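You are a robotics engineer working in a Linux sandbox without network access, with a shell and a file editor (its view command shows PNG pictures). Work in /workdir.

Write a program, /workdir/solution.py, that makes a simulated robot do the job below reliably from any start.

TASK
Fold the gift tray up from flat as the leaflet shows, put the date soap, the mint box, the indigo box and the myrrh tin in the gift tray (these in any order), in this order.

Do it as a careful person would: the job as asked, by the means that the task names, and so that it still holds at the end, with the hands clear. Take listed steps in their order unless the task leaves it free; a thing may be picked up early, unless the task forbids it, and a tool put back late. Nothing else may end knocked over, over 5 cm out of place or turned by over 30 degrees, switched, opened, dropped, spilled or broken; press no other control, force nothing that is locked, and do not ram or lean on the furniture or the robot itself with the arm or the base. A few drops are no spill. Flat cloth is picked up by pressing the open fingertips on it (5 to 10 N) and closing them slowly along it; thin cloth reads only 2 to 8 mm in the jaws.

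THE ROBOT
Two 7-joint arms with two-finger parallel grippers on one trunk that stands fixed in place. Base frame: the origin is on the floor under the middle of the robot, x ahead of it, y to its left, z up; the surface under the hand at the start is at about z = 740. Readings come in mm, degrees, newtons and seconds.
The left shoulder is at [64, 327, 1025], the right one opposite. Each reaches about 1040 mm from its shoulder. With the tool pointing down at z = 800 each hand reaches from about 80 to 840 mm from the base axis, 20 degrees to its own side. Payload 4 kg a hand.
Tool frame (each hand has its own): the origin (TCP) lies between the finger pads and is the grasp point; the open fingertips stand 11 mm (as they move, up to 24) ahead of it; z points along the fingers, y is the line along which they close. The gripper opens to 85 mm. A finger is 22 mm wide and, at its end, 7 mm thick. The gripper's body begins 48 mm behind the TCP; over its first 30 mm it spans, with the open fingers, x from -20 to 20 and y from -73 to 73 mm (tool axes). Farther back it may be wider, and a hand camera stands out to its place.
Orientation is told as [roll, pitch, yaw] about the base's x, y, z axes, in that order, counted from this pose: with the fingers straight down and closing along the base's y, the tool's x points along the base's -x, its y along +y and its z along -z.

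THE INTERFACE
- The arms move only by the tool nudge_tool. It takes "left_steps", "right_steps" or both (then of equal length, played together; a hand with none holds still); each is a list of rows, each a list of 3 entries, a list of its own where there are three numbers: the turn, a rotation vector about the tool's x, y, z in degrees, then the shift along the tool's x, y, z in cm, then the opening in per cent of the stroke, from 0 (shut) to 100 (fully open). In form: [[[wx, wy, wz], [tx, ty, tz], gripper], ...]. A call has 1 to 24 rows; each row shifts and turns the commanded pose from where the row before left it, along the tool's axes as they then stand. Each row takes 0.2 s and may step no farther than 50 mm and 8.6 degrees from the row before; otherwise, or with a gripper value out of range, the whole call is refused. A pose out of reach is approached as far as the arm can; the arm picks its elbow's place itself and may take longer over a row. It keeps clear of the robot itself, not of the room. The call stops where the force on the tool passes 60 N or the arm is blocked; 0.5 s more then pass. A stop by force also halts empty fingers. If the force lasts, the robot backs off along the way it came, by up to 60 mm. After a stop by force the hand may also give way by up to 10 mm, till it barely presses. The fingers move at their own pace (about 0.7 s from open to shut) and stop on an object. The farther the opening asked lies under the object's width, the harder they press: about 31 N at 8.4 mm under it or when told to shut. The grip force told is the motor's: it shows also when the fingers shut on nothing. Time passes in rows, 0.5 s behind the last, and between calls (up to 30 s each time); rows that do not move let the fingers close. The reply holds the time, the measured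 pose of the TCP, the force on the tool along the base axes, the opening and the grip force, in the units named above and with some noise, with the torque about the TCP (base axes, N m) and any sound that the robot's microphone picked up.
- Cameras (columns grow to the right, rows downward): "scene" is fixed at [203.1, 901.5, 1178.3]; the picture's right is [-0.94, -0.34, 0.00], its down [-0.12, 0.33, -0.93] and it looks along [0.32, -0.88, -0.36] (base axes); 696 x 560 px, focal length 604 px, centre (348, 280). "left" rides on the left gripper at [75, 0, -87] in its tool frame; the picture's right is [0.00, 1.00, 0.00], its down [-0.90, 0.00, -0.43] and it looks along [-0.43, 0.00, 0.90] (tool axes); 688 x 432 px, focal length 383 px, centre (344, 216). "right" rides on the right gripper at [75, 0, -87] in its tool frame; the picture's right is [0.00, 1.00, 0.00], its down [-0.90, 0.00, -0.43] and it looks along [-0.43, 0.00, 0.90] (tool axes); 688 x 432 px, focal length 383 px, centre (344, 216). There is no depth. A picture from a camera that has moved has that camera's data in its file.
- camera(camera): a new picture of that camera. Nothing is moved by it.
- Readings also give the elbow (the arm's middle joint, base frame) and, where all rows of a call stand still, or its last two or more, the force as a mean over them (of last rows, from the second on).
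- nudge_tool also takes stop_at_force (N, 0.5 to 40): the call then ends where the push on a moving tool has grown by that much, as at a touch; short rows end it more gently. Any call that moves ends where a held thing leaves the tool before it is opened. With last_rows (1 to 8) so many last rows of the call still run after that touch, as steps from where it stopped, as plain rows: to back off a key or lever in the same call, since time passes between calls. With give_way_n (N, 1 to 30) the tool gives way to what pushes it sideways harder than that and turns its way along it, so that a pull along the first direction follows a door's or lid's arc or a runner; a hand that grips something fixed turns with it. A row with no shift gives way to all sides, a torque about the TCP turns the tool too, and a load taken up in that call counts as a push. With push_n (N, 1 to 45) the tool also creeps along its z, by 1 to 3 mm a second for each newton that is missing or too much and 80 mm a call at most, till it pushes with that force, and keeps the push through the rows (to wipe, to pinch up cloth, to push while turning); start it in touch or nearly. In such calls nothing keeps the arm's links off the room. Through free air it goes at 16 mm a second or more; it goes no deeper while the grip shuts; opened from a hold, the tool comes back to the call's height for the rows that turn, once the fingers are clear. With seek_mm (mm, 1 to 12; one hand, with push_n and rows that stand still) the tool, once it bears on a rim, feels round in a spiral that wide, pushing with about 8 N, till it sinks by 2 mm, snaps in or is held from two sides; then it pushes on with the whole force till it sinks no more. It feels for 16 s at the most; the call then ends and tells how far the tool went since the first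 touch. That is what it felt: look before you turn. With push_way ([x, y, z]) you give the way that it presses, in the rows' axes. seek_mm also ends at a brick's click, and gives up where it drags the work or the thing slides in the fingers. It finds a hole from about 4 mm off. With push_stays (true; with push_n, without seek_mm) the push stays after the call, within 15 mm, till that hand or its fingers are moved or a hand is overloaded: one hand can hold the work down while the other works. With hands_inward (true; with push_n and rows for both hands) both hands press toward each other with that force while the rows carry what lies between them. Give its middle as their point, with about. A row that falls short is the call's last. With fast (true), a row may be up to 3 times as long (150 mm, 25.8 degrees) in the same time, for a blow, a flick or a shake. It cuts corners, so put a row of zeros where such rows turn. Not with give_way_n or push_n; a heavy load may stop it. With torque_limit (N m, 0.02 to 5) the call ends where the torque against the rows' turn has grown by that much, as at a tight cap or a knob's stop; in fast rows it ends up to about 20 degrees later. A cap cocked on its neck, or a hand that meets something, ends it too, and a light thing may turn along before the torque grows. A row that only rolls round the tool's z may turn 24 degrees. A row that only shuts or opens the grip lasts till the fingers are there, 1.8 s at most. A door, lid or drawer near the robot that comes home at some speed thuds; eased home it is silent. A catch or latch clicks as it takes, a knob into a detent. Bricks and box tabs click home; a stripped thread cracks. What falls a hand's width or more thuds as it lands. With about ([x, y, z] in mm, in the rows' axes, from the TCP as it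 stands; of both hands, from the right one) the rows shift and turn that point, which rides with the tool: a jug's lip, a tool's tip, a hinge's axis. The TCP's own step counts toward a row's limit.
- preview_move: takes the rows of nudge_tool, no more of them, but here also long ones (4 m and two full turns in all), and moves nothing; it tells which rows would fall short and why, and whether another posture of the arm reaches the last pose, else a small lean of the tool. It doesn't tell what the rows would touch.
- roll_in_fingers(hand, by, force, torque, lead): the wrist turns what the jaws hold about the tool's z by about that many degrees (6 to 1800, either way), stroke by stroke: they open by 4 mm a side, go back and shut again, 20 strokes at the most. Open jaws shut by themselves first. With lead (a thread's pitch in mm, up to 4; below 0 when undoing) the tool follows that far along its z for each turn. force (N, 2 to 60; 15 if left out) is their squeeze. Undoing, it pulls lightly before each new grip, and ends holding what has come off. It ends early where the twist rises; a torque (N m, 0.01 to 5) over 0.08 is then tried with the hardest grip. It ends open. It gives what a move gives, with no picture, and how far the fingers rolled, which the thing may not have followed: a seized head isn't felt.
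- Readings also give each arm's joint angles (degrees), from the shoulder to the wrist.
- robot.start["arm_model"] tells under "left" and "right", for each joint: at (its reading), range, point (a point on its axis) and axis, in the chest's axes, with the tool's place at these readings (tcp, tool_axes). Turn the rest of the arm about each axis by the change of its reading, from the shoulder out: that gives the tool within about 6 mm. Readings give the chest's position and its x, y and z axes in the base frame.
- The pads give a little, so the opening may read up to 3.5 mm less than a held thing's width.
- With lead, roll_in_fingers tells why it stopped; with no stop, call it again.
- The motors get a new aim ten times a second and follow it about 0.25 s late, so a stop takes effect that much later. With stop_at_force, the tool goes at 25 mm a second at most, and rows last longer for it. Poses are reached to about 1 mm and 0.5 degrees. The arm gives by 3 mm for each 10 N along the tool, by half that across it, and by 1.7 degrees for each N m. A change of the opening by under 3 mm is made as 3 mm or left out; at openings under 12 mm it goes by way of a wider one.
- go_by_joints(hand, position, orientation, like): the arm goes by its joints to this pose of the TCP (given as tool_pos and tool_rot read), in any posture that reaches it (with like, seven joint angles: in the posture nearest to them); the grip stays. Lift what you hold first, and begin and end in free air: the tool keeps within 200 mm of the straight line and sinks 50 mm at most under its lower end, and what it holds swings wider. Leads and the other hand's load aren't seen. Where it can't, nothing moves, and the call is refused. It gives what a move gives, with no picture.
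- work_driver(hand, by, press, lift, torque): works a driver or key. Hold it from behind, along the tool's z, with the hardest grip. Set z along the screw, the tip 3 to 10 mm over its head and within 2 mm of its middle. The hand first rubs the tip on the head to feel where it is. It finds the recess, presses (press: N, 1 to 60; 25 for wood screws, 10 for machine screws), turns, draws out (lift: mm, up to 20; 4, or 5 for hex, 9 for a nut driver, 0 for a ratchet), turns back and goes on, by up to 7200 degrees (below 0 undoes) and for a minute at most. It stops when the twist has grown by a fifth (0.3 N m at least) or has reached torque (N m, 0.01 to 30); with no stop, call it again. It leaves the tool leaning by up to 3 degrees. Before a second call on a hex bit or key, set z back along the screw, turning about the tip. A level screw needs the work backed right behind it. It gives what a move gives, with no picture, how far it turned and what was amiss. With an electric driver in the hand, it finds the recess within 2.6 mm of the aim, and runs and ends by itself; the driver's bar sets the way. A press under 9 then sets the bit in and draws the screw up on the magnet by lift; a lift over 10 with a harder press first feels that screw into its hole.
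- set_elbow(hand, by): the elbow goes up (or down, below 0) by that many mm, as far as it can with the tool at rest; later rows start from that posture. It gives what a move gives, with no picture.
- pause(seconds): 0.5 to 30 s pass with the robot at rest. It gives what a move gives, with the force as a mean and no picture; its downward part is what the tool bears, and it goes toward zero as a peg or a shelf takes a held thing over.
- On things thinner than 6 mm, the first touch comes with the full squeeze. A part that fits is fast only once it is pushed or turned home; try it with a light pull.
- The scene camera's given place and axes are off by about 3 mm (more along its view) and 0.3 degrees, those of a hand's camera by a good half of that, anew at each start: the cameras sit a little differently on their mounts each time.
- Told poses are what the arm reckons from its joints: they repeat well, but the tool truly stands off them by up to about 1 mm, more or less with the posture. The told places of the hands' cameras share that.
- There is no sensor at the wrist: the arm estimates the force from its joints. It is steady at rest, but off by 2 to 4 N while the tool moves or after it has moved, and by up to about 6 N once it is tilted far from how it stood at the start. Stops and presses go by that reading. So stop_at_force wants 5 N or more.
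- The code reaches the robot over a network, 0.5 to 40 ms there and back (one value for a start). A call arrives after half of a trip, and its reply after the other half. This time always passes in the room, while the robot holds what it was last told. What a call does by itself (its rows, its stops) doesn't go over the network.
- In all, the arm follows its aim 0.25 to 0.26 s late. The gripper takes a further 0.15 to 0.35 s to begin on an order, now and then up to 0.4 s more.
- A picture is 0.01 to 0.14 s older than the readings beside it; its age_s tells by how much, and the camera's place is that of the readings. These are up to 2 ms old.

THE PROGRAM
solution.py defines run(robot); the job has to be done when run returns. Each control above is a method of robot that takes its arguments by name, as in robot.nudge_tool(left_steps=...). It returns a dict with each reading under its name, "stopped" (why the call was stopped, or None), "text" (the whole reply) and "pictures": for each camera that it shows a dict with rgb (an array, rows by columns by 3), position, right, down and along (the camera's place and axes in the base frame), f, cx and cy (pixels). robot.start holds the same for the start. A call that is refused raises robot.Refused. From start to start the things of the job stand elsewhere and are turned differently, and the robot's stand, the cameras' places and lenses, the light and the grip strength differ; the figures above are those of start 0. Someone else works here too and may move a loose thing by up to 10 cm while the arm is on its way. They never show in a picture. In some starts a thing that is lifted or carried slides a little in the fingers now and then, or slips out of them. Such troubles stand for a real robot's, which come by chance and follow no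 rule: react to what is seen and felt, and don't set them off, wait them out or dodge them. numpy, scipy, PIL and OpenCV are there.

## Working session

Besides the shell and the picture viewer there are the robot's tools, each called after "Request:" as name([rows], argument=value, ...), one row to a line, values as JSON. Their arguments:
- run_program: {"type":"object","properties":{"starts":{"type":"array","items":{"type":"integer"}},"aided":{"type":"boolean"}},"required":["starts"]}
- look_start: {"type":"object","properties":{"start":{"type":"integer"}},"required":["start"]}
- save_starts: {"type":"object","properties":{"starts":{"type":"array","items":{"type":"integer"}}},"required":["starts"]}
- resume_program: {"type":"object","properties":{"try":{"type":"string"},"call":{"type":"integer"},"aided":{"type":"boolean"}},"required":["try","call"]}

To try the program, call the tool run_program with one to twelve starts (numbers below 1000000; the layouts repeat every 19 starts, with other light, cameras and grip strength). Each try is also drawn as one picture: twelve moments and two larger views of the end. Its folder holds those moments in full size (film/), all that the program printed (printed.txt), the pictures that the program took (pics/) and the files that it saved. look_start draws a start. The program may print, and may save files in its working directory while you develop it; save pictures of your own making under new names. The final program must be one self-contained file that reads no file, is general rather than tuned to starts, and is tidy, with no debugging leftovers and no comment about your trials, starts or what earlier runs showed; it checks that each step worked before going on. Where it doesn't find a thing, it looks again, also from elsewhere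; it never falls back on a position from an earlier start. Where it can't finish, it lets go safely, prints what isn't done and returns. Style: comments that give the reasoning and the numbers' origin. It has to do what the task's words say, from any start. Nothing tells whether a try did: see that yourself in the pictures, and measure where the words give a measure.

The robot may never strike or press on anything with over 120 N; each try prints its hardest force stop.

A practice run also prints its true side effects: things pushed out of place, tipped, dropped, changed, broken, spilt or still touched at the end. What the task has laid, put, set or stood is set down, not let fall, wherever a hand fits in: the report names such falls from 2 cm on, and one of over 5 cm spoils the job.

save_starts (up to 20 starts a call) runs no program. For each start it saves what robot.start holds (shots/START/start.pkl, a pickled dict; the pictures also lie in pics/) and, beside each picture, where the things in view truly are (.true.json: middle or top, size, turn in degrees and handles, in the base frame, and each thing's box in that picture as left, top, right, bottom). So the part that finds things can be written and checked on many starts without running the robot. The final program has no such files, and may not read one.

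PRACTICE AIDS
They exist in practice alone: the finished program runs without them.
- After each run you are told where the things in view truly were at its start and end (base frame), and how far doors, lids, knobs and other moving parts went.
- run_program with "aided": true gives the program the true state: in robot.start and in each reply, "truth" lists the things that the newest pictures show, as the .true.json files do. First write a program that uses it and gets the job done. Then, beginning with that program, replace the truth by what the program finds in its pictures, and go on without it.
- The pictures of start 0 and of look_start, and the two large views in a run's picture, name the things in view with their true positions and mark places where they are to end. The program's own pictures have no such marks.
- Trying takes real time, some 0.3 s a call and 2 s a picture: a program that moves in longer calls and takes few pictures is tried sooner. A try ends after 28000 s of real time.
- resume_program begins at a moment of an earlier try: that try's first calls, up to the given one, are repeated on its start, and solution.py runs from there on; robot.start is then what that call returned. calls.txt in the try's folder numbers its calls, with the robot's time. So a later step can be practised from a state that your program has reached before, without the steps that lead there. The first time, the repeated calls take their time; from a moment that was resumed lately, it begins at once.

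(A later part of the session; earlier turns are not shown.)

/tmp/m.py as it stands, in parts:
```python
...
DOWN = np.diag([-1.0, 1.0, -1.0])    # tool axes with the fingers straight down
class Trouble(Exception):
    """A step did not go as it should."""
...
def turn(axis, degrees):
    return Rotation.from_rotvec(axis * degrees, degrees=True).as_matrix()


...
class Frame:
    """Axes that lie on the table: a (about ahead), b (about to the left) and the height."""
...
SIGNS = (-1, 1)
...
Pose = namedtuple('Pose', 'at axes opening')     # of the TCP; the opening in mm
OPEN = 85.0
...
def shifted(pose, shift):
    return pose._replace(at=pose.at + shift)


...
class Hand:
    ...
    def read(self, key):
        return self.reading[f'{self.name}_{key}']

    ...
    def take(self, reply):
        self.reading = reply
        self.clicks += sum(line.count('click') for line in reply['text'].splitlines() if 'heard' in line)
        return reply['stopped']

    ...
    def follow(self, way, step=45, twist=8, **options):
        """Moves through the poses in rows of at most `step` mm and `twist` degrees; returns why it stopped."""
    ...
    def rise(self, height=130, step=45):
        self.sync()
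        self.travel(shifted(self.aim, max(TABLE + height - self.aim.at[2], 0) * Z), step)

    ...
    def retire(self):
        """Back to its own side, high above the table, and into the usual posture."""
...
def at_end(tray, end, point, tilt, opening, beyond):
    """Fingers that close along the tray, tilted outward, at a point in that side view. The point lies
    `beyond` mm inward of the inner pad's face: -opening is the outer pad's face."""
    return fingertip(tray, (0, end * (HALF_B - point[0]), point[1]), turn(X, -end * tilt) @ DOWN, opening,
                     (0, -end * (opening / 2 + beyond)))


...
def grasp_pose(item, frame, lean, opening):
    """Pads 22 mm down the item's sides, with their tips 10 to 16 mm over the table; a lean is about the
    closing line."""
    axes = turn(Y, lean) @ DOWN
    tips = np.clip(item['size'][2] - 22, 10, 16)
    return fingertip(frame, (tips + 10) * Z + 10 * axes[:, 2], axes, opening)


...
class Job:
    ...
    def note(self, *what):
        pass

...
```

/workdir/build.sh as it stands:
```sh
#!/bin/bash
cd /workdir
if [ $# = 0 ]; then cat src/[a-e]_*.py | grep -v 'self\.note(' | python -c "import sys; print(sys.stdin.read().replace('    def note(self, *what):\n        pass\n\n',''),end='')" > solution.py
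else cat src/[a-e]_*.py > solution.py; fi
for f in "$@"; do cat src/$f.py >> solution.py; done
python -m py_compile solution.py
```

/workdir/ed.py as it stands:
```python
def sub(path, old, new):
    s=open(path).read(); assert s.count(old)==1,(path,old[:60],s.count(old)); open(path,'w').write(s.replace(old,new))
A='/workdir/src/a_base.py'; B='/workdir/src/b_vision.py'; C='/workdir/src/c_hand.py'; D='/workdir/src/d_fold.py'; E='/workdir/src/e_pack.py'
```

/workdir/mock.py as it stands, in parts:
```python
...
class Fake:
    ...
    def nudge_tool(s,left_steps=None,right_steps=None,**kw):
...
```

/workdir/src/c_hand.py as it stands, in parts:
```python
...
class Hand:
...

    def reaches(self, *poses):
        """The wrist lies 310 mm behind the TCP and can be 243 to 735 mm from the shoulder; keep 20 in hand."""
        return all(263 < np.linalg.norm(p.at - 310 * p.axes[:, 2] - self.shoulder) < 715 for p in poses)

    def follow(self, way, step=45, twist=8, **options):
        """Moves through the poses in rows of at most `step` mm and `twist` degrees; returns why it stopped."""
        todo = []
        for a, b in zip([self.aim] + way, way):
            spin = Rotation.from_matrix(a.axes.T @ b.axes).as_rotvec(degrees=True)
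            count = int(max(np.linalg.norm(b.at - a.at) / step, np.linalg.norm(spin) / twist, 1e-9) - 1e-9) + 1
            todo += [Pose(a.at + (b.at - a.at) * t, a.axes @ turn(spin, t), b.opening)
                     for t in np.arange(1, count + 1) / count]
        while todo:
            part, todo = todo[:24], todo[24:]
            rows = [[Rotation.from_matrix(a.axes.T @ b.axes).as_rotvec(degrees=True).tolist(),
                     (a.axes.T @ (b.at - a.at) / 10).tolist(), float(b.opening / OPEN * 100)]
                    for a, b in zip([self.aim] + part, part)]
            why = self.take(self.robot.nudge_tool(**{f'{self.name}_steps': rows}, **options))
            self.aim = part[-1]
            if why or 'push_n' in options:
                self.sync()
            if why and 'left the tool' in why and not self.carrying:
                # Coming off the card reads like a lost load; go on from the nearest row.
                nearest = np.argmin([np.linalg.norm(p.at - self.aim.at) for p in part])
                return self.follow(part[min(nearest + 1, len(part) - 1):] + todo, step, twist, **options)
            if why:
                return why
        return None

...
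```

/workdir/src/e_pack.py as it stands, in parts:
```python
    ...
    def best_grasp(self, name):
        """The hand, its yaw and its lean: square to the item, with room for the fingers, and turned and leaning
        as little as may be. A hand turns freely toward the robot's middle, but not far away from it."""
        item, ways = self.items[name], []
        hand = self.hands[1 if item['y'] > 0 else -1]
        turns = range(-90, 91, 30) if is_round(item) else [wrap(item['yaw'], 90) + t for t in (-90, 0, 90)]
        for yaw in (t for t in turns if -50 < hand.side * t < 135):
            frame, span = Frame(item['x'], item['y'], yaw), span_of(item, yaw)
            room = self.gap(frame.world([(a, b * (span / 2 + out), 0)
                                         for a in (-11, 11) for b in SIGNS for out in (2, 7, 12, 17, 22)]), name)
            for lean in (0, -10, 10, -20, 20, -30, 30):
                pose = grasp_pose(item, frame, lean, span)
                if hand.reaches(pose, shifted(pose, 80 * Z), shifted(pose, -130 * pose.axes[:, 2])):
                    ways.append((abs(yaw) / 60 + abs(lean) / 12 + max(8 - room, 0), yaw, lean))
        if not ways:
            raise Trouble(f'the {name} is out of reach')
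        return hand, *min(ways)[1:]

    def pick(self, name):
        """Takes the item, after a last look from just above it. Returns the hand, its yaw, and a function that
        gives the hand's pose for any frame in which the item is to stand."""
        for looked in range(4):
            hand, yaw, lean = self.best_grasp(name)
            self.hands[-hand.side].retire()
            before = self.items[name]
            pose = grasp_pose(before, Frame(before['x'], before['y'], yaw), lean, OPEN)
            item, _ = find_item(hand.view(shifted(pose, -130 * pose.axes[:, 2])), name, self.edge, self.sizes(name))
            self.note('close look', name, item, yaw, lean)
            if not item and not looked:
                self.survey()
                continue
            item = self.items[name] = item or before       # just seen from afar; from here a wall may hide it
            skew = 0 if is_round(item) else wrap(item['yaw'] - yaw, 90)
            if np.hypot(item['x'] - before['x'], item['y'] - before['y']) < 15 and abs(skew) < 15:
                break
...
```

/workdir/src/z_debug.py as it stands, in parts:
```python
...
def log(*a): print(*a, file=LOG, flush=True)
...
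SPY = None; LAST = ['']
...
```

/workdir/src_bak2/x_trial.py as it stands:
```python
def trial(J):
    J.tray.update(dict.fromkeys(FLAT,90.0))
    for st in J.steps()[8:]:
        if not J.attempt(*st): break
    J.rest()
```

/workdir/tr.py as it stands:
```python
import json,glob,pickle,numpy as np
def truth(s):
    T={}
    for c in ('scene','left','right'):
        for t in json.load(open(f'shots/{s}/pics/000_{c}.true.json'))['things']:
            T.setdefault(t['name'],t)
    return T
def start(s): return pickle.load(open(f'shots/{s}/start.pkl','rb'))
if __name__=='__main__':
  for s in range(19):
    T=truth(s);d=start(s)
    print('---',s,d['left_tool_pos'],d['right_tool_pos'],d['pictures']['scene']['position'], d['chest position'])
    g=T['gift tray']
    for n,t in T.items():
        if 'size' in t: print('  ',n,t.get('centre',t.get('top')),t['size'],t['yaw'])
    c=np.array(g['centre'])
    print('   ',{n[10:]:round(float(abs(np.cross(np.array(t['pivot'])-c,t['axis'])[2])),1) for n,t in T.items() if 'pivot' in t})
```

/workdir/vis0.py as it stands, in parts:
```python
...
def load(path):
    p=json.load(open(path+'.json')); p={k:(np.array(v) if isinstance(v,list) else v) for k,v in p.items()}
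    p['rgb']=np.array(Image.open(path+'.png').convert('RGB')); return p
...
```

```bash
cd /workdir && for r in runs/046_start* runs/045_start* runs/044_start*; do echo $r; grep -E "squeeze 0|pressed" $r/log.txt | python -c "
import sys,re
for l in sys.stdin:
    h=l.split('|'); print('  ',h[0], ' '.join(sorted(x for x in h[1].split() if x[0] in 'tio')), h[2].strip())
"; done
```

```text
runs/046_start46
   [371 639s] squeeze 0 7.3  i-=106 o-=90 t-=73 F [-3  1 18] [ 0  2 -3]
   [376 646s] pressed 0  i-=62 o-=52 t-=56 F [-3  1 18] [1 0 1]
   [417 718s] squeeze 0 6.4  i-=105 o-=90 t-=76 F [-6  3 21] [ 0  3 -7]
   [422 725s] pressed 2  i-=91 o-=89 t-=88 F [-6  3 21] [1 1 1]
   [482 836s] squeeze 0 6.4  i+=106 i-=91 o+=90 o-=90 t+=75 t-=88 F [ 0 -3 -5] [-7 -4 20]
   [487 843s] pressed 2  i+=91 i-=91 o+=90 o-=90 t+=89 t-=88 F [-2  0  1] [-7 -4 20]
runs/046_start47
   [440 778s] squeeze 0 6.5  i-=95 o-=90 t-=86 F [-5  1 20] [-2  5  0]
   [445 785s] pressed 2  i-=90 o-=89 t-=89 F [-5  1 20] [-2  3  3]
   [506 894s] squeeze 0 6.5  i+=96 i-=90 o+=90 o-=90 t+=84 t-=89 F [ 1 -6  0] [-5 -3 21]
   [511 900s] pressed 2  i+=91 i-=90 o+=90 o-=90 t+=88 t-=89 F [-2 -1 -1] [-5 -3 21]
runs/046_start48
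   [315 595s] squeeze 0 6.4  i-=97 o-=90 t-=83 F [-2  3 19] [0 6 0]
   [320 602s] pressed 2  i-=90 o-=89 t-=89 F [-2  3 19] [-1  2  2]
   [374 703s] squeeze 0 6.4  i+=98 i-=90 o+=90 o-=90 t+=83 t-=89 F [ 1 -3 -5] [-4 -2 19]
   [379 710s] pressed 2  i+=91 i-=90 o+=90 o-=90 t+=88 t-=89 F [-1 -1 -1] [-4 -2 19]
runs/046_start49
   [309 588s] squeeze 0 6.3  i-=106 o-=90 t-=75 F [-3  3 20] [ 2  2 -6]
   [314 595s] pressed 2  i-=91 o-=90 t-=88 F [-3  3 20] [-2 -1 -1]
   [367 696s] squeeze 0 6.3  i+=105 i-=91 o+=90 o-=90 t+=75 t-=88 F [ 0 -6 -4] [-5 -5 23]
   [372 702s] pressed 2  i+=91 i-=91 o+=90 o-=90 t+=88 t-=88 F [0 1 2] [-5 -5 23]
runs/046_start50
   [275 518s] squeeze 0 6.3  i-=97 o-=90 t-=84 F [-2  0 18] [-1  6  1]
   [280 524s] pressed 2  i-=91 o-=90 t-=88 F [-2  0 18] [0 1 1]
   [342 637s] squeeze 0 6.3  i+=105 i-=91 o+=90 o-=90 t+=75 t-=88 F [ 3 -4 -6] [-4 -1 19]
   [347 644s] pressed 2  i+=91 i-=91 o+=90 o-=90 t+=88 t-=88 F [ 1  0 -1] [-4 -1 19]
runs/046_start51
   [259 515s] squeeze 0 6.5  i-=98 o-=90 t-=82 F [-2  3 20] [-2  3 -7]
   [264 521s] pressed 2  i-=90 o-=90 t-=89 F [-2  3 20] [-2  0  1]
   [316 618s] squeeze 0 6.5  i+=105 i-=90 o+=90 o-=90 t+=75 t-=89 F [ 2 -4 -7] [-5 -2 20]
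   [321 625s] pressed 2  i+=91 i-=90 o+=90 o-=90 t+=88 t-=89 F [0 0 0] [-5 -2 20]
runs/046_start53
   [253 499s] squeeze 0 6.4  i-=106 o-=90 t-=75 F [-5  0 20] [ 2  3 -5]
   [258 506s] pressed 2  i-=90 o-=90 t-=89 F [-5  0 20] [0 1 1]
   [311 608s] squeeze 0 6.4  i+=96 i-=90 o+=90 o-=90 t+=85 t-=89 F [ 1 -7  1] [-3 -3 21]
   [316 614s] pressed 2  i+=90 i-=90 o+=90 o-=90 t+=89 t-=89 F [ 0 -2  2] [-3 -3 21]
runs/046_start54
   [305 580s] squeeze 0 6.9  i-=96 o-=90 t-=85 F [-4  4 20] [2 7 1]
   [310 587s] pressed 2  i-=92 o-=90 t-=87 F [-4  4 20] [-1  1  1]
   [362 687s] squeeze 0 6.9  i+=96 i-=92 o+=90 o-=90 t+=85 t-=87 F [ 0 -4 -2] [ 0 -1 21]
   [367 694s] pressed 2  i+=92 i-=92 o+=90 o-=90 t+=87 t-=87 F [2 1 1] [ 0 -1 21]
runs/046_start56
   [269 532s] squeeze 0 6.5  i-=105 o-=90 t-=75 F [-6  2 20] [ 1  4 -2]
   [274 539s] pressed 2  i-=91 o-=89 t-=89 F [-6  2 20] [-1  2  6]
   [327 639s] squeeze 0 6.5  i+=106 i-=91 o+=90 o-=90 t+=74 t-=89 F [-1 -3 -6] [-5 -5 20]
   [332 646s] pressed 0  i+=60 i-=91 o+=51 o-=90 t+=58 t-=89 F [-2  1  1] [-5 -5 20]
   [365 704s] squeeze 0 6.5  i+=106 i-=91 o+=90 o-=90 t+=74 t-=89 F [-1 -6  3] [-3 -4 21]
   [370 710s] pressed 2  i+=90 i-=91 o+=89 o-=90 t+=89 t-=89 F [-1  0  3] [-3 -4 21]
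runs/045_start39
   [417 718s] squeeze 0 6.4  i-=97 o-=90 t-=84 F [-3  2 20] [2 3 0]
   [422 724s] pressed 2  i-=91 o-=90 t-=88 F [-3  2 20] [0 0 2]
   [491 845s] squeeze 0 6.4  i+=95 i-=91 o+=90 o-=90 t+=86 t-=88 F [ 2 -5 -1] [-2 -2 21]
   [496 852s] pressed 2  i+=90 i-=91 o+=90 o-=90 t+=89 t-=88 F [ 1 -2 -1] [-2 -2 21]
runs/045_start40
   [294 560s] squeeze 0 6.3  i-=105 o-=90 t-=76 F [-4  3 20] [ 2  4 -6]
   [299 567s] pressed 2  i-=90 o-=89 t-=89 F [-4  3 20] [0 0 1]
   [351 670s] squeeze 0 6.3  i+=105 i-=90 o+=90 o-=90 t+=75 t-=89 F [ 0 -3 -2] [-3 -1 20]
   [356 677s] pressed 2  i+=91 i-=90 o+=90 o-=90 t+=88 t-=89 F [0 1 0] [-3 -1 20]
runs/045_start42
   [318 586s] squeeze 0 6.5  i-=96 o-=90 t-=84 F [-6  3 20] [-2  4  2]
   [323 592s] pressed 2  i-=91 o-=89 t-=88 F [-6  3 20] [-1  0  4]
   [385 705s] squeeze 0 6.5  i+=93 i-=91 o+=90 o-=90 t+=87 t-=88 F [ 4 -2 -4] [-5 -2 20]
   [390 711s] pressed 2  i+=91 i-=91 o+=90 o-=90 t+=89 t-=88 F [0 0 3] [-5 -2 20]
runs/045_start43
   [331 588s] squeeze 0 6.3  i-=94 o-=90 t-=86 F [-2  3 22] [1 3 0]
   [336 594s] pressed 2  i-=90 o-=90 t-=89 F [-2  3 22] [-1  0  3]
   [397 703s] squeeze 0 6.3  i+=95 i-=90 o+=90 o-=90 t+=85 t-=89 F [ 2 -4 -1] [-2 -2 20]
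   [402 710s] pressed 2  i+=91 i-=90 o+=90 o-=90 t+=89 t-=89 F [ 2 -1  2] [-2 -2 20]
runs/045_start44
   [277 532s] squeeze 0 6.3  i-=95 o-=90 t-=85 F [-3  1 21] [ 3  2 -2]
   [282 539s] pressed 2  i-=91 o-=90 t-=88 F [-3  1 21] [ 1 -2  4]
   [343 652s] squeeze 0 6.3  i+=105 i-=91 o+=90 o-=90 t+=75 t-=88 F [ 1 -3 -5] [-4 -5 22]
   [348 659s] pressed 2  i+=90 i-=91 o+=90 o-=90 t+=89 t-=88 F [0 0 1] [-4 -5 22]
runs/045_start45
   [356 628s] squeeze 0 6.3  i-=98 o-=90 t-=83 F [-5  5 21] [ 1  6 -1]
   [361 634s] pressed 2  i-=90 o-=89 t-=90 F [-5  5 21] [-1  1  2]
   [421 743s] squeeze 0 6.9  i+=106 i-=90 o+=90 o-=90 t+=74 t-=90 F [ 2 -4 -6] [-6 -3 20]
   [426 750s] pressed 0  i+=60 i-=90 o+=51 o-=90 t+=58 t-=90 F [-1  2  1] [-6 -3 20]
   [467 815s] squeeze 0 6.3  i+=101 i-=90 o+=90 o-=90 t+=79 t-=90 F [ 0 -4 -6] [-4 -5 20]
   [472 822s] pressed 2  i+=91 i-=90 o+=90 o-=90 t+=89 t-=90 F [ 0  2 -2] [-4 -5 20]
runs/044_start17
```

```bash
cd /workdir && cat mock.py | head -80; grep -rl preview runs/*/calls.txt | head; python - <<'E'
import pickle
s=pickle.load(open('shots/0/start.pkl','rb'))
print(s['arm_model']['right'])
E
cat src/x_trial.py mkstate.py src/y_state.py | cut -c1-400
```

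```text
import sys,subprocess,glob,traceback
src=''.join(open(f).read() for f in sorted(glob.glob('src/[a-e]_*.py')))
open('/tmp/m.py','w').write(src); exec(compile(src,'/tmp/m.py','exec'))
from tr import truth,start
np.set_printoptions(suppress=True,precision=0,linewidth=200)
EDGE=[(348,2.6),(230,0),(270,0),(244,-1),(370,0),(250,0),(345,0),(340,0),(350,0),(350,0),(215,0),(209,-2),(280,0),(267,6.5),(207,-4),(330,0),(250,-6.4),(215,0),(375,0)]
class Fake:
    class Refused(Exception): pass
    def __init__(s,k):
        s.start=start(k); s.P={h:[np.array(s.start[h+'_tool_pos']),DOWN.copy(),85] for h in('left','right')}; s.n=0; s.warn={}; s.t=0
    def rep(s,why=None):
        s.n+=1; r={'stopped':why,'text':'heard: click, click'}
        for h,(p,R,w) in s.P.items():
            held=40<w<50 and w%1<0.01 or abs(w-34)<0.01 or abs(w-36)<0.01
            r.update({h+'_tool_pos':p.tolist(),h+'_tool_rot':Rotation.from_matrix(R@DOWN).as_euler('xyz',degrees=True).tolist(),h+'_opening':w+4 if s.job.picking or any(x.carrying for x in s.job.hands.values()) else max(w,2.1),h+'_grip_force':25,h+'_contact_force':[0,0,0],h+'_mean force':[0,0,0]})
        return r
    def nudge_tool(s,left_steps=None,right_steps=None,**kw):
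        h='left' if left_steps else 'right'; rows=left_steps or right_steps; assert 1<=len(rows)<=24
        for w,t,g in rows:
            assert np.linalg.norm(w)<=8.6 and np.linalg.norm(t)<=5 and 0<=g<=100,(w,t,g)
            p,R,_=s.P[h]; s.P[h]=[p+R@np.array(t)*10,R@turn(np.array(w),1),round(g*.85,3)]; p,R,o=s.P[h]
            s.t+=max(0.2,np.linalg.norm(t)*0.4 if 'stop_at_force' in kw else 0)
            d=np.linalg.norm(p-309.5*R[:,2]-[60,330*(1 if h=='left' else -1),1025])
            if not 248<d<728:
                f=[x.name for x in traceback.extract_stack() if x.filename=='/tmp/m.py' and x.name not in('follow','travel','attempt','work','<lambda>')]
                s.warn[h[0]+':'+'>'.join(f[-3:])]=round(d)
            if kw.get('stop_at_force')==6 and (p+R[:,2]*tip_ahead(o))[2]<742: return s.rep('touch as was asked')
        s.t+=0.5
        return s.rep()
    def pause(s,seconds): s.t+=seconds; return s.rep()
    def go_by_joints(s,hand,position,orientation,like):
        s.P[hand][:2]=np.array(position),Rotation.from_euler('xyz',orientation,degrees=True).as_matrix()@DOWN; return s.rep()
    def camera(s,camera): s.n+=1; return {'pictures':{camera:s.start['pictures'][camera]}}
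for k in map(int,sys.argv[1:] or range(19)):
    T=truth(k); F=Fake(k); J=Job(F); F.job=J; J.picking=False; g=T['gift tray']
    J.tray=dict(FLAT,x=g['centre'][0],y=g['centre'][1],yaw=g['yaw']%180-90); J.edge=Frame(EDGE[k][0],0,EDGE[k][1])
    J.items={n:dict(x=T[n]['centre'][0],y=T[n]['centre'][1],yaw=T[n]['yaw'],z=0,size=SIZES[n]) for n in SIZES}
    b=np.zeros((200,370),np.uint8); b[(EDGE[k][0]-160)//4:190,35:335]=1; J.bare=cv2.distanceTransform(b,cv2.DIST_L2,5)*4
    Job.track=lambda s,*a,**kw:None; Job.survey=lambda s,*a,**kw:s.rest()
    fit_outline=lambda i,sh,g,*a,**kw:(g,1,{}); find_edge=lambda v:None
    find_item=lambda v,n,*a,**kw:(dict(J.items.get(n) or dict(x=J.tray['x'],y=J.tray['y'],yaw=0,z=2)),1)
    parked=[]
    def note(s,tag,*w):
        if tag=='close look' and w[0] in s.items: s.picking=True; parked.append(f"{w[0][:2]}{w[2]:.0f}/{w[3]}")
        if tag=='gripped': s.picking=False
    Job.note=note
    try:
        for st in J.steps(): J.survey(); st[1](*st[2:])
    except Exception: print(traceback.format_exc()[-500:])
    print(k,F.n,round(F.t),' '.join(parked),F.warn)
{'at': [1.23, 32.25, -37.45, 72.73, 19.12, 81.06, 142.86], 'range': [[-175.0, 175.0], [-126.0, 126.0], [-175.0, 175.0], [2.0, 145.0], [-175.0, 175.0], [-117.0, 117.0], [-175.0, 175.0]], 'point': [[60.0, -330.0, -128.4], [60.1, -335.4, 0.0], [172.5, -339.3, 177.9], [281.3, -331.9, 357.9], [441.9, -202.3, 328.0], [525.2, -138.9, 311.7], [525.3, -138.5, 144.3]], 'axis': [[0.0, 0.0, 1.0], [-0.0215, 0.9998, 0.0], [-0.5334, -0.0115, -0.8458], [-0.5312, 0.7827, 0.3244], [-0.7869, -0.5977, 0.1535], [-0.6048, 0.7964, 0.0008], [-0.001, -0.0018, 1.0]], 'slides': [False, False, False, False, False, False, False], 'tcp': [525.4, -138.2, 2.2], 'tool_axes': [[-1.0, -0.0013, -0.001], [-0.0013, 1.0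, 0.0018], [0.001, 0.0018, -1.0]]}
def drop(J,name,a,b):
    J.survey()
    hand,_,pose_in=J.pick(name)
    p=pose_in(Frame(*J.frame.world((a,b,0))[:2],J.tray['yaw']+12))
    J.carry(hand,p,68); hand.carrying=False; hand.grip(80); hand.wait(1); hand.rise(); J.upset.add(name)
    hand.view(); log('DROPPED',name,{k:SPY.truth.get(name,{}).get(k) for k in('centre','tilt','yaw')})
def trial(J):
    drop(J,SOAP,0,113); drop(J,TIN,0,-113); drop(J,MINT,-60,20); drop(J,INDIGO,74,-40)
    for st in J.steps()[8:]:
        if not J.attempt(*st): break
    J.rest()
import sys,glob,pickle,numpy as np
from tr import start
run=glob.glob(f'runs/{sys.argv[1]}*')[0]; n=int(sys.argv[2])
import off
R=off.Run(sys.argv[1])
if sys.argv[1].startswith('041'): off.calib(R)
S=R.saved; k=max(i for i in S if i<=(int(sys.argv[3]) if len(sys.argv)>3 else n)); s=S[k]
f=lambda d:{a:round(float(b),2) for a,b in d.items()}
open('src/y_state.py','w').write(f'''
def restore(robot):
    global SPY
    robot.start.setdefault('arm_model',{ {h:{'point':v['point']} for h,v in start(0)['arm_model'].items() if h in('left','right')} })
    SPY=Spy(robot,{n}); J=Job(SPY)
    J.tray={f(s['tray'])}; J.edge=Frame(*{[float(x) for x in s['edge']]}); J.items={ {a:dict(f({k:v for k,v in b.items() if k!='size'}),size=off.SIZES[a]) for a,b in s['items'].items()} }; J.packed={s['packed']}
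    for k,v in { {a:b.round(3).tolist() for a,b in s['fix'].items()} }.items(): J.hands[k].fix=np.array(v); J.hands[k].aim=J.hands[k].measured(min(85,J.hands[k].read('opening')))
    b=np.zeros((200,370),np.uint8); b[10:190,35:335]=1; J.bare=cv2.distanceTransform(b,cv2.DIST_L2,5)*4
    return J
def run(robot):
    try: trial(restore(robot))
    except Exception:
        log(traceback.format_exc()); print(traceback.format_exc()[-200:])
    finally: pickle.dump((SPY.all, SAVED), open('truth.pkl', 'wb'))
''')
print('state from',k)

def restore(robot):
    global SPY
    robot.start.setdefault('arm_model',{'left': {'point': [[60.0, 330.0, -128.4], [64.2, 326.6, 0.0], [159.7, 434.3, 153.6], [246.3, 543.2, 311.4], [379.1, 385.8, 344.2], [448.4, 307.1, 358.7], [448.3, 307.1, 191.3]]}, 'right': {'point': [[60.0, -330.0, -128.4], [60.1, -335.4, 0.0], [172.5, -339.3, 177.9], [281.3, -331.9, 357.9], [441.9, -202.3, 328.0], [525.2, -138.9, 311.7], [525.3, -138.5, 144.
    SPY=Spy(robot,362); J=Job(SPY)
    J.tray={('wall', -1): 89.15, ('outer', -1): 90.0, ('top', -1): 90.0, ('inner', -1): 90.0, ('ear', -1, -1): 90.0, ('ear', -1, 1): 90.0, ('wall', 1): 89.86, ('outer', 1): 89.3, ('top', 1): 90.0, ('inner', 1): 90.0, ('ear', 1, -1): 90.0, ('ear', 1, 1): 90.0, 'x': 388.15, 'y': 9.55, 'yaw': 7.01}; J.edge=Frame(*[238.80108793230116, 0.0, 7.10338537445282]); J.items={'date soap': {'x': 278.54, 'y': 3
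    for k,v in {1: [-1.476, -2.129, -0.902, -0.095, 0.008, 0.025], -1: [0.12, -1.018, 1.684, 0.004, 0.006, 0.079]}.items(): J.hands[k].fix=np.array(v); J.hands[k].aim=J.hands[k].measured(min(85,J.hands[k].read('opening')))
    b=np.zeros((200,370),np.uint8); b[10:190,35:335]=1; J.bare=cv2.distanceTransform(b,cv2.DIST_L2,5)*4
    return J
def run(robot):
    try: trial(restore(robot))
    except Exception:
        log(traceback.format_exc()); print(traceback.format_exc()[-200:])
    finally: pickle.dump((SPY.all, SAVED), open('truth.pkl', 'wb'))
```

```bash
cd /workdir && python mkstate.py 046_start54 413 && cat > src/x_trial.py <<'E'
def trial(J):
    h=J.hands[-1]
    first=True
    for x,y in ((605,-452),(400,-540),(300,-400),(650,-250),(500,-50),(700,-20),(250,-600)):
        line=[]
        for yaw in range(-180,91,15):
            p=Pose(np.array([x,y,891.]),turn(Z,yaw)@DOWN,85); q=shifted(p,-130*Z)
            way=[h.aim,p,q]
            rows=[[Rotation.from_matrix(a.axes.T @ b.axes).as_rotvec(degrees=True).tolist(),(a.axes.T @ (b.at - a.at) / 10).tolist(),100] for a,b in zip(way,way[1:])]
            t=time.time()
            r=SPY.r.preview_move(right_steps=rows)
            if first and yaw in(-180,0,45,90): log(yaw,{k:v for k,v in r.items() if k!='truth'},time.time()-t)
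            line.append((yaw,r['text'][:60]))
        first=False
        log(x,y,line)
E
./build.sh z_debug y_state x_trial; python - <<'E'
import glob,re,numpy as np
out=[]
for f in glob.glob('runs/04[3-6]*/log.txt'):
    for l in open(f):
        m=re.search(r'close look (\w+) \w+ \[ *([-\d.]+) +([-\d.]+).*\[ *([-\d.]+) +([-\d.]+) *\]$',l)
        if m:
            x,y,yaw,lean=map(float,m.groups()[1:]); s=1 if y>0 else -1
            az=np.degrees(np.arctan2(y-330*s,x-60))
            out.append((round(-s*(yaw-az)),x,y,yaw,lean,f[5:16]))
print(sorted(out)[::-1][:25]); print(sorted(out)[:8])
E
```

```text
state from 413
[(65, 382.6, -507.9, 36.6, 0.0, '045_start44'), (49, 415.9, 364.4, -43.3, 0.0, '046_start56'), (42, 514.2, -325.6, 42.2, 0.0, '046_start53'), (41, 348.8, 367.9, -33.5, 0.0, '046_start48'), (38, 456.4, 373.8, -31.6, 0.0, '045_start42'), (32, 619.6, 256.7, -39.0, 0.0, '046_start53'), (32, 590.9, -290.6, 35.8, 0.0, '046_start56'), (28, 494.9, 237.4, -40.0, 0.0, '046_start48'), (28, 415.0, 307.0, -31.7, 0.0, '045_start42'), (26, 530.5, 316.3, -28.0, 0.0, '046_start54'), (24, 485.0, 353.5, -20.9, 0.0, '045_start45'), (23, 549.1, -228.4, 34.6, 0.0, '046_start56'), (23, 461.7, 331.1, -22.7, 0.0, '046_start51'), (21, 642.7, -553.6, 0.0, 0.0, '045_start44'), (21, 539.4, 342.8, -19.0, 0.0, '046_start46'), (20, 334.0, 250.6, -36.3, 0.0, '046_start48'), (19, 352.5, 360.1, -13.2, 0.0, '045_start39'), (18, 679.1, 200.5, -29.9, 0.0, '045_start44'), (18, 528.6, -481.1, 0.0, 0.0, '045_start43'), (18, 506.1, 317.2, -19.2, 0.0, '046_start46'), (17, 423.8, 388.0, -7.8, 0.0, '046_start53'), (16, 296.0, -398.3, 0.0, 10.0, '046_start49'), (14, 523.0, -366.6, 9.2, 0.0, '046_start50'), (12, 439.2, 106.8, -42.6, 0.0, '046_start56'), (12, 302.5, 324.1, -13.6, 10.0, '045_start39')]
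[(-138, 364.5, 142.2, 106.5, 0.0, '044_start17'), (-63, 401.0, 199.2, 41.7, 0.0, '046_start46'), (-62, 357.8, 43.4, 18.0, 0.0, '044_start17'), (-60, 645.0, 118.5, 40.0, 0.0, '045_start44'), (-51, 390.3, 196.1, 28.5, 0.0, '043_start14'), (-49, 366.9, 132.1, 15.7, 0.0, '044_start17'), (-48, 365.2, 138.6, 16.4, 0.0, '044_start17'), (-47, 547.6, 276.3, 40.5, 0.0, '044_start17')]
```

Request:
resume_program(try="046_start54", call=413, aided=true)

```text
start 54: the program ran to its end; ended at 754 s after 133 calls; force stops 0; side effects: none; picture: runs/047_start54/film.png
truly, at the start (base frame, mm): gift tray middle [404.0, -79.0, 741.0], turned 100.0 degrees; date soap middle [609.0, 241.0, 757.0], turned 96.0 degrees; gift tray inside top [400.0, -80.0, 742.0], turned 100.0 degrees; mint box middle [521.0, 173.0, 762.0], turned -29.0 degrees; indigo box middle [605.0, -453.0, 755.0], turned 131.0 degrees; myrrh tin middle [401.0, -538.0, 756.0], turned -32.0 degrees; gift tray left inner wall middle [437.0, -265.0, 741.0], turned to 0.0 degrees (shut 90.0, open 0.0); gift tray right outer wall middle [381.0, 50.0, 741.0], turned to 0.0 degrees (shut 90.0, open 0.0); gift tray left wall top middle [432.0, -237.0, 741.0], turned to 0.0 degrees (shut 90.0, open 0.0); gift tray right wall top middle [376.0, 78.0, 741.0], turned to 0.0 degrees (shut 90.0, open 0.0); gift tray left outer wall middle [427.0, -209.0, 741.0], turned to 0.0 degrees (shut 90.0, open 0.0); gift tray right inner wall middle [371.0, 106.0, 741.0], turned to 0.0 degrees (shut 90.0, open 0.0); gift tray right back ear middle [291.0, 35.0, 741.0], turned to 0.0 degrees (shut 90.0, open 0.0); gift tray right front ear middle [470.0, 67.0, 741.0], turned to 0.0 degrees (shut 90.0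, open 0.0); gift tray left front ear middle [516.0, -194.0, 741.0], turned to 0.0 degrees (shut 90.0, open 0.0); gift tray left back ear middle [338.0, -226.0, 741.0], turned to 0.0 degrees (shut 90.0, open 0.0)
truly, at the end (base frame, mm): gift tray middle [390.0, -14.0, 741.0], turned 85.0 degrees; date soap middle [424.0, 25.0, 759.0], turned 85.0 degrees; gift tray inside top [386.0, -14.0, 742.0], turned 85.0 degrees; mint box middle [363.0, 31.0, 764.0], turned -6.0 degrees; indigo box middle [605.0, -453.0, 755.0], turned 131.0 degrees; myrrh tin middle [401.0, -538.0, 756.0], turned -32.0 degrees; gift tray left wall top middle [380.0, -118.0, 793.0], turned to 87.3 degrees (shut 90.0, open 0.0); gift tray right wall top middle [399.0, 89.0, 793.0], turned to 87.3 degrees (shut 90.0, open 0.0); gift tray left outer wall middle [379.0, -120.0, 767.0], turned to 89.5 degrees (shut 90.0, open 0.0); gift tray left inner wall middle [380.0, -115.0, 768.0], turned to 91.9 degrees (shut 90.0, open 0.0); gift tray left front ear middle [417.0, -121.0, 766.0], turned to 89.6 degrees (shut 90.0, open 0.0); gift tray left back ear middle [343.0, -114.0, 766.0], turned to 89.6 degrees (shut 90.0, open 0.0); gift tray right outer wall middle [400.0, 91.0, 767.0], turned to 89.5 degrees (shut 90.0, open 0.0); gift tray right back ear middle [362.0, 92.0, 766.0], turned to 89.6 degrees (shut 90.0, open 0.0); gift tray right inner wall middle [399.0, 86.0, 768.0], turned to 91.9 degrees (shut 90.0, open 0.0); gift tray right front ear middle [436.0, 85.0, 766.0], turned to 89.6 degrees (shut 90.0, open 0.0)
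truly, parts that move: gift tray left inner wall turns from 90 (shut) to 0 (open) degrees: 0 at the start, 0 to 96.1 on the way, 91.9 at the end; gift tray right outer wall turns from 90 (shut) to 0 (open) degrees: 0 at the start, 0 to 90.4 on the way, 89.5 at the end; gift tray left wall top turns from 90 (shut) to 0 (open) degrees: 0 at the start, 0 to 103 on the way, 87.3 at the end; gift tray right wall top turns from 90 (shut) to 0 (open) degrees: 0 at the start, 0 to 103.7 on the way, 87.3 at the end; gift tray left outer wall turns from 90 (shut) to 0 (open) degrees: 0 at the start, -0.1 to 90.4 on the way, 89.5 at the end; gift tray right inner wall turns from 90 (shut) to 0 (open) degrees: 0 at the start, 0 to 96.3 on the way, 91.9 at the end; gift tray right back ear turns from 90 (shut) to 0 (open) degrees: 0 at the start, -47.7 to 151.7 on the way, 89.6 at the end; gift tray right front ear turns from 90 (shut) to 0 (open) degrees: 0 at the start, -45.9 to 142.8 on the way, 89.6 at the end
```

```bash
cd /workdir && head -4 runs/047_start54/log.txt | cut -c1-900; tail -7 runs/047_start54/log.txt | python -c "
import sys,ast
for l in sys.stdin:
    x,y,r=l.split(' ',2); r=ast.literal_eval(r)
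    from collections import Counter
    c=Counter(t[:25] for _,t in r); ok=c.most_common(1)[0][0]
    print(x,y,c, [a for a,t in r if t[:25]==ok])
"
```

```text
-180 {'stopped': None, 'text': 'every row is in reach', 'every row is in reach': '', 'pictures': {}} 0.15007424354553223
0 {'stopped': None, 'text': 'every row is in reach', 'every row is in reach': '', 'pictures': {}} 0.06343722343444824
45 {'stopped': None, 'text': 'right hand would fall short: row 1, 2 (row 1: joint 6, 7 at its end (1 is at the shoulder); short by 67.0 mm and 9.0 degrees; another posture of the arm reaches the last pose)', 'right hand would fall short': 'row 1, 2 (row 1: joint 6, 7 at its end (1 is at the shoulder); short by 67.0 mm and 9.0 degrees; another posture of the arm reaches the last pose)', 'pictures': {}} 0.13039302825927734
90 {'stopped': None, 'text': 'right hand would fall short: row 1, 2 (row 1: joint 6, 7 at its end (1 is at the shoulder); short by 190.0 mm and 45.0 degrees; another posture of the arm reaches the last pose)', 'right hand would fall short': 'row 1, 2 (row 1: joint 6, 7 at its end (1 is at the shoulder); short by 190.0 mm and 45.0 degrees; another posture of the arm reaches the last pose)', 'pictures': {}} 0.12577605247497559
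605 -452 Counter({'every row is in reach': 15, 'right hand would fall sho': 4}) [-180, -165, -150, -135, -120, -105, -90, -75, -60, -45, -30, -15, 0, 15, 30]
400 -540 Counter({'every row is in reach': 15, 'right hand would fall sho': 4}) [-180, -165, -150, -135, -120, -105, -90, -75, -60, -45, -30, -15, 0, 15, 30]
300 -400 Counter({'every row is in reach': 18, 'right hand would fall sho': 1}) [-180, -165, -150, -135, -120, -105, -90, -75, -60, -45, -30, -15, 0, 15, 30, 45, 60, 75]
650 -250 Counter({'every row is in reach': 15, 'right hand would fall sho': 4}) [-180, -165, -150, -135, -120, -105, -90, -75, -60, -45, -30, -15, 0, 15, 30]
500 -50 Counter({'every row is in reach': 18, 'right hand would fall sho': 1}) [-180, -165, -150, -135, -120, -105, -90, -75, -60, -45, -30, -15, 0, 15, 30, 45, 60, 75]
700 -20 Counter({'every row is in reach': 14, 'right hand would fall sho': 5}) [-180, -165, -150, -135, -120, -105, -90, -75, -60, -45, -30, -15, 0, 15]
250 -600 Counter({'every row is in reach': 14, 'right hand would fall sho': 5}) [-180, -165, -150, -135, -120, -105, -90, -75, -60, -45, -30, -15, 0, 15]
```

```bash
cd /workdir && cp -r src src_bak3 && python - <<'E'
from ed import *
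sub(C,'''    def reaches(self, *poses):
        """The wrist lies 310 mm behind the TCP and can be 243 to 735 mm from the shoulder; keep 20 in hand."""
        return all(263 < np.linalg.norm(p.at - 310 * p.axes[:, 2] - self.shoulder) < 715 for p in poses)
''','''    def rows(self, way):
        """The steps from the present aim through these poses, as the robot's controls take them."""
        return {f'{self.name}_steps': [[Rotation.from_matrix(a.axes.T @ b.axes).as_rotvec(degrees=True).tolist(),
                                        (a.axes.T @ (b.at - a.at) / 10).tolist(), float(b.opening / OPEN * 100)]
                                       for a, b in zip([self.aim, *way], way)]}

    def reaches(self, *way):
        """The wrist lies 310 mm behind the TCP and can be 243 to 735 mm from the shoulder (arm model); keep 20
        in hand. Whether the joints' ranges allow the way, the robot tells itself."""
        return (all(263 < np.linalg.norm(p.at - 310 * p.axes[:, 2] - self.shoulder) < 715 for p in way)
                and 'fall short' not in self.robot.preview_move(**self.rows(way))['text'])
''')
sub(C,'''            rows = [[Rotation.from_matrix(a.axes.T @ b.axes).as_rotvec(degrees=True).tolist(),
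                     (a.axes.T @ (b.at - a.at) / 10).tolist(), float(b.opening / OPEN * 100)]
                    for a, b in zip([self.aim] + part, part)]
            why = self.take(self.robot.nudge_tool(**{f'{self.name}_steps': rows}, **options))
''','''            why = self.take(self.robot.nudge_tool(**self.rows(part), **options))
''')
sub(E,'''            for lean in (0, -10, 10, -20, 20, -30, 30):
                pose = grasp_pose(item, frame, lean, span)
                if hand.reaches(pose, shifted(pose, 80 * Z), shifted(pose, -130 * pose.axes[:, 2])):
                    ways.append((abs(yaw) / 60 + abs(lean) / 12 + max(8 - room, 0), yaw, lean))
        if not ways:
            raise Trouble(f'the {name} is out of reach')
        return hand, *min(ways)[1:]
''','''            cost = max(hand.side * yaw / 60, -hand.side * yaw / 30) + max(8 - room, 0)
            ways += [(cost + abs(lean) / 12, yaw, lean) for lean in range(-30, 31, 10)]
        for _, yaw, lean in sorted(ways):
            pose = grasp_pose(item, Frame(item['x'], item['y'], yaw), lean, OPEN)
            if hand.reaches(shifted(pose, -130 * pose.axes[:, 2]), pose, shifted(pose, 80 * Z)):
                return hand, yaw, lean, pose
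        raise Trouble(f'the {name} is out of reach')
''')
sub(E,'''        """The hand, its yaw and its lean: square''','''        """The hand, its yaw, lean and pose: square''')
sub(E,'''            hand, yaw, lean = self.best_grasp(name)
            self.hands[-hand.side].retire()
            before = self.items[name]
            pose = grasp_pose(before, Frame(before['x'], before['y'], yaw), lean, OPEN)
''','''            hand, yaw, lean, pose = self.best_grasp(name)
            self.hands[-hand.side].retire()
            before = self.items[name]
''')
E
cat > src/x_trial.py <<'E'
def trial(J):
    end=min(SIGNS,key=lambda e:abs(J.hands[e].read('contact_force')[2])); hand=J.hands[end]
    def astride(opening, height):
        return at_end(J.frame, end, (-1.5, height), 0, opening, -opening)
    hand.aim=astride(0,23)
    J.note('start',hand.read('opening'))
    for o,h in ((0,19),(10,19),(0,18),(25,18)):
        hand.follow([astride(o,h)]*3); J.note('seq',o,h,hand.read('opening'))
    hand.rise(100); J.note('up')
E
python mkstate.py 046_start46 371; ./build.sh z_debug y_state x_trial
```

```text
state from 358
```

Request:
resume_program(try="046_start46", call=371, aided=true)

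```text
start 46: the program ran to its end; ended at 645 s after 5 calls; force stops 0; side effects: gift tray is still touched; picture: runs/048_start46/film.png
truly, at the start (base frame, mm): gift tray middle [519.0, -63.0, 741.0], turned -116.0 degrees; date soap middle [401.0, 200.0, 757.0], turned -48.0 degrees; gift tray inside top [523.0, -65.0, 742.0], turned -116.0 degrees; mint box middle [515.0, 238.0, 762.0], turned -16.0 degrees; indigo box middle [598.0, -353.0, 755.0], turned -132.0 degrees; myrrh tin middle [747.0, -254.0, 756.0], turned -82.0 degrees; gift tray right back ear middle [542.0, -222.0, 741.0], turned to 0.0 degrees (shut 90.0, open 0.0); gift tray left front ear middle [497.0, 96.0, 741.0], turned to 0.0 degrees (shut 90.0, open 0.0); gift tray right inner wall middle [436.0, -232.0, 741.0], turned to 0.0 degrees (shut 90.0, open 0.0); gift tray right wall top middle [448.0, -207.0, 741.0], turned to 0.0 degrees (shut 90.0, open 0.0); gift tray right outer wall middle [461.0, -182.0, 741.0], turned to 0.0 degrees (shut 90.0, open 0.0); gift tray left inner wall middle [603.0, 106.0, 741.0], turned to 0.0 degrees (shut 90.0, open 0.0); gift tray left wall top middle [590.0, 81.0, 741.0], turned to 0.0 degrees (shut 90.0, open 0.0); gift tray left outer wall middle [578.0, 55.0, 741.0], turned to 0.0 degrees (shut 90.0, open 0.0); gift tray back wall middle [602.0, -104.0, 741.0], turned to 0.0 degrees (shut 90.0, open 0.0); gift tray right front ear middle [379.0, -142.0, 741.0], turned to 0.0 degrees (shut 90.0, open 0.0)
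truly, at the end (base frame, mm): gift tray middle [470.0, 4.0, 741.0], turned -87.0 degrees; date soap middle [404.0, 368.0, 757.0], turned -48.0 degrees; gift tray inside top [474.0, 4.0, 742.0], turned -87.0 degrees; mint box middle [540.0, 343.0, 762.0], turned -20.0 degrees; indigo box middle [598.0, -353.0, 755.0], turned -132.0 degrees; myrrh tin middle [747.0, -254.0, 756.0], turned -82.0 degrees; gift tray right wall top middle [476.0, -100.0, 793.0], turned to 82.2 degrees (shut 90.0, open 0.0); gift tray right inner wall middle [476.0, -97.0, 768.0], turned to 97.0 degrees (shut 90.0, open 0.0); gift tray left front ear middle [425.0, 107.0, 767.0], turned to 85.5 degrees (shut 90.0, open 0.0); gift tray right outer wall middle [476.0, -102.0, 767.0], turned to 89.5 degrees (shut 90.0, open 0.0); gift tray left back ear middle [502.0, 113.0, 767.0], turned to 83.9 degrees (shut 90.0, open 0.0); gift tray back wall middle [538.0, 8.0, 767.0], turned to 86.1 degrees (shut 90.0, open 0.0); gift tray front wall middle [402.0, 0.0, 767.0], turned to 86.1 degrees (shut 90.0, open 0.0); gift tray right front ear middle [438.0, -102.0, 767.0], turned to 89.5 degrees (shut 90.0, open 0.0); gift tray left outer wall middle [462.0, 136.0, 741.0], turned to 0.2 degrees (shut 90.0, open 0.0); gift tray left wall top middle [460.0, 164.0, 741.0], turned to 0.2 degrees (shut 90.0, open 0.0)
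truly, parts that move: gift tray right back ear turns from 90 (shut) to 0 (open) degrees: 0 at the start, -27.7 to 146 on the way, 89.5 at the end; gift tray left front ear turns from 90 (shut) to 0 (open) degrees: 0 at the start, -34.9 to 147.6 on the way, 85.5 at the end; gift tray right inner wall turns from 90 (shut) to 0 (open) degrees: 0 at the start, 0 to 105.9 on the way, 97 at the end; gift tray right wall top turns from 90 (shut) to 0 (open) degrees: 0 at the start, 0 to 103.3 on the way, 82.2 at the end; gift tray right outer wall turns from 90 (shut) to 0 (open) degrees: 0 at the start, 0 to 90.5 on the way, 89.5 at the end; gift tray left inner wall turns from 90 (shut) to 0 (open) degrees: 0 at the start, 0 to 0 on the way, -0 at the end; gift tray left wall top turns from 90 (shut) to 0 (open) degrees: 0 at the start, 0 to 0.3 on the way, 0.2 at the end; gift tray left outer wall turns from 90 (shut) to 0 (open) degrees: 0 at the start, 0 to 0.6 on the way, 0.2 at the end
```

```bash
cd /workdir && cat $(ls -d runs/* | tail -1)/log.txt | cut -c1-200
```

```text
[371 0s] start 7.3 |  | F [-3  0 19] [ 0  2 -3]
[372 640s] seq 0 19 7.3 | x=470 y=4 yaw=3 t-=73 i-=106 o-=90 e--=90 e+-=90 e-+=86 e++=84 w+=86 w-=86 | F [-3  0 19] [-2  2  3]
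[373 641s] seq 10 19 10.4 | x=470 y=4 yaw=3 t-=73 i-=106 o-=90 e--=90 e+-=90 e-+=86 e++=84 w+=86 w-=86 | F [-3  0 19] [ 0 -4  2]
[374 642s] seq 0 18 6.4 | x=470 y=4 yaw=3 t-=75 i-=105 o-=90 e--=90 e+-=90 e-+=86 e++=84 w+=86 w-=86 | F [-3  0 19] [-1  2  0]
[375 644s] seq 25 18 26.0 | x=470 y=4 yaw=3 i-=98 t-=81 o-=90 e--=90 e+-=90 e-+=86 e++=84 w+=86 w-=86 | F [-3  0 19] [ 1 -2  1]
[376 645s] up | x=470 y=4 yaw=3 t-=82 i-=97 e-+=86 o-=90 e++=84 w+=86 w-=86 e--=90 e+-=90 | F [-3  0 19] [0 0 0]
```

```bash
cd /workdir && sed -i 's/((0,19),(10,19),(0,18),(25,18))/((10,17),(0,17),(10,15),(25,15))/; s/hand.follow(\[astride(o,h)\]\*3)/hand.follow([astride(o,h)])/' src/x_trial.py && python mkstate.py 046_start56 327; ./build.sh z_debug y_state x_trial
```

```text
state from 315
```

Request:
resume_program(try="046_start56", call=327, aided=true)

```text
start 56: the program ran to its end; ended at 645 s after 5 calls; force stops 0; side effects: gift tray is still touched; picture: runs/049_start56/film.png
truly, at the start (base frame, mm): gift tray middle [598.0, 83.0, 741.0], turned -95.0 degrees; date soap middle [439.0, 107.0, 757.0], turned -42.0 degrees; gift tray inside top [602.0, 82.0, 742.0], turned -95.0 degrees; mint box middle [626.0, 362.0, 762.0], turned 174.0 degrees; indigo box middle [548.0, -230.0, 755.0], turned -54.0 degrees; myrrh tin middle [664.0, -205.0, 756.0], turned -44.0 degrees; gift tray right inner wall middle [582.0, -105.0, 741.0], turned to 0.0 degrees (shut 90.0, open 0.0); gift tray left inner wall middle [614.0, 270.0, 741.0], turned to 0.0 degrees (shut 90.0, open 0.0); gift tray right wall top middle [584.0, -77.0, 741.0], turned to 0.0 degrees (shut 90.0, open 0.0); gift tray right front ear middle [497.0, -42.0, 741.0], turned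 to 0.0 degrees (shut 90.0, open 0.0); gift tray left wall top middle [612.0, 242.0, 741.0], turned to 0.0 degrees (shut 90.0, open 0.0); gift tray left front ear middle [519.0, 222.0, 741.0], turned to 0.0 degrees (shut 90.0, open 0.0); gift tray right outer wall middle [587.0, -49.0, 741.0], turned to 0.0 degrees (shut 90.0, open 0.0); gift tray left outer wall middle [609.0, 214.0, 741.0], turned to 0.0 degrees (shut 90.0, open 0.0); gift tray right back ear middle [677.0, -57.0, 741.0], turned to 0.0 degrees (shut 90.0, open 0.0); gift tray left back ear middle [699.0, 207.0, 741.0], turned to 0.0 degrees (shut 90.0, open 0.0)
truly, at the end (base frame, mm): gift tray middle [472.0, 5.0, 741.0], turned -88.0 degrees; date soap middle [416.0, 364.0, 757.0], turned -43.0 degrees; gift tray inside top [476.0, 5.0, 742.0], turned -88.0 degrees; mint box middle [626.0, 362.0, 762.0], turned 174.0 degrees; indigo box middle [591.0, -291.0, 755.0], turned -54.0 degrees; myrrh tin middle [664.0, -205.0, 756.0], turned -44.0 degrees; gift tray left wall top middle [469.0, 109.0, 793.0], turned to 86.0 degrees (shut 90.0, open 0.0); gift tray right inner wall middle [475.0, -96.0, 768.0], turned to 90.6 degrees (shut 90.0, open 0.0); gift tray right outer wall middle [476.0, -101.0, 767.0], turned to 89.5 degrees (shut 90.0, open 0.0); gift tray right wall top middle [475.0, -98.0, 793.0], turned to 88.6 degrees (shut 90.0, open 0.0); gift tray right front ear middle [438.0, -99.0, 767.0], turned to 89.6 degrees (shut 90.0, open 0.0); gift tray left inner wall middle [469.0, 106.0, 768.0], turned to 93.2 degrees (shut 90.0, open 0.0); gift tray left outer wall middle [469.0, 111.0, 767.0], turned to 89.5 degrees (shut 90.0, open 0.0); gift tray back wall middle [538.0, 7.0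, 767.0], turned to 89.3 degrees (shut 90.0, open 0.0); gift tray front wall middle [405.0, 3.0, 767.0], turned to 87.2 degrees (shut 90.0, open 0.0); gift tray left front ear middle [431.0, 108.0, 767.0], turned to 89.6 degrees (shut 90.0, open 0.0)
truly, parts that move: gift tray right inner wall turns from 90 (shut) to 0 (open) degrees: 0 at the start, 0 to 105.2 on the way, 90.6 at the end; gift tray left inner wall turns from 90 (shut) to 0 (open) degrees: 0 at the start, -0.3 to 105.9 on the way, 93.2 at the end; gift tray right wall top turns from 90 (shut) to 0 (open) degrees: 0 at the start, 0 to 103 on the way, 88.6 at the end; gift tray right front ear turns from 90 (shut) to 0 (open) degrees: 0 at the start, -35.4 to 153.5 on the way, 89.6 at the end; gift tray left wall top turns from 90 (shut) to 0 (open) degrees: 0 at the start, 0 to 103.9 on the way, 86 at the end; gift tray left front ear turns from 90 (shut) to 0 (open) degrees: 0 at the start, -35.4 to 145.5 on the way, 89.6 at the end; gift tray right outer wall turns from 90 (shut) to 0 (open) degrees: 0 at the start, 0 to 90.5 on the way, 89.5 at the end; gift tray left outer wall turns from 90 (shut) to 0 (open) degrees: 0 at the start, 0 to 90.5 on the way, 89.5 at the end
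```

```bash
cd /workdir && cat $(ls -d runs/* | tail -1)/log.txt | cut -c1-200; python mkstate.py 045_start45 421; ./build.sh z_debug y_state x_trial
```

```text
[327 0s] start 6.5 |  | F [-1 -3 -6] [-2 -2 21]
[328 640s] seq 10 17 9.9 | x=472 y=5 yaw=2 t+=82 i+=97 o+=90 e-+=90 e++=90 i-=91 o-=90 t-=89 e+-=90 e--=90 | F [-3  5  3] [-2 -2 21]
[329 642s] seq 0 17 6.5 | x=472 y=5 yaw=2 t+=84 i+=96 o+=90 e-+=90 e++=90 i-=91 o-=90 t-=89 e+-=90 e--=90 | F [-3 -1  3] [-2 -2 21]
[330 643s] seq 10 15 9.9 | x=472 y=5 yaw=2 i+=95 o+=90 t+=85 e-+=90 e++=90 i-=91 o-=90 t-=89 e+-=90 e--=90 | F [-2  3  2] [-2 -2 21]
[331 644s] seq 25 15 25.5 | x=472 y=5 yaw=2 i+=94 o+=90 t+=85 e-+=90 e++=90 i-=91 o-=90 t-=89 e+-=90 e--=90 | F [0 2 2] [-2 -2 21]
[332 645s] up | x=472 y=5 yaw=2 t+=86 i-=91 o-=90 t-=89 e+-=90 e--=90 i+=93 o+=90 w+=89 w-=87 | F [-1  1  2] [-2 -2 21]
state from 410
```

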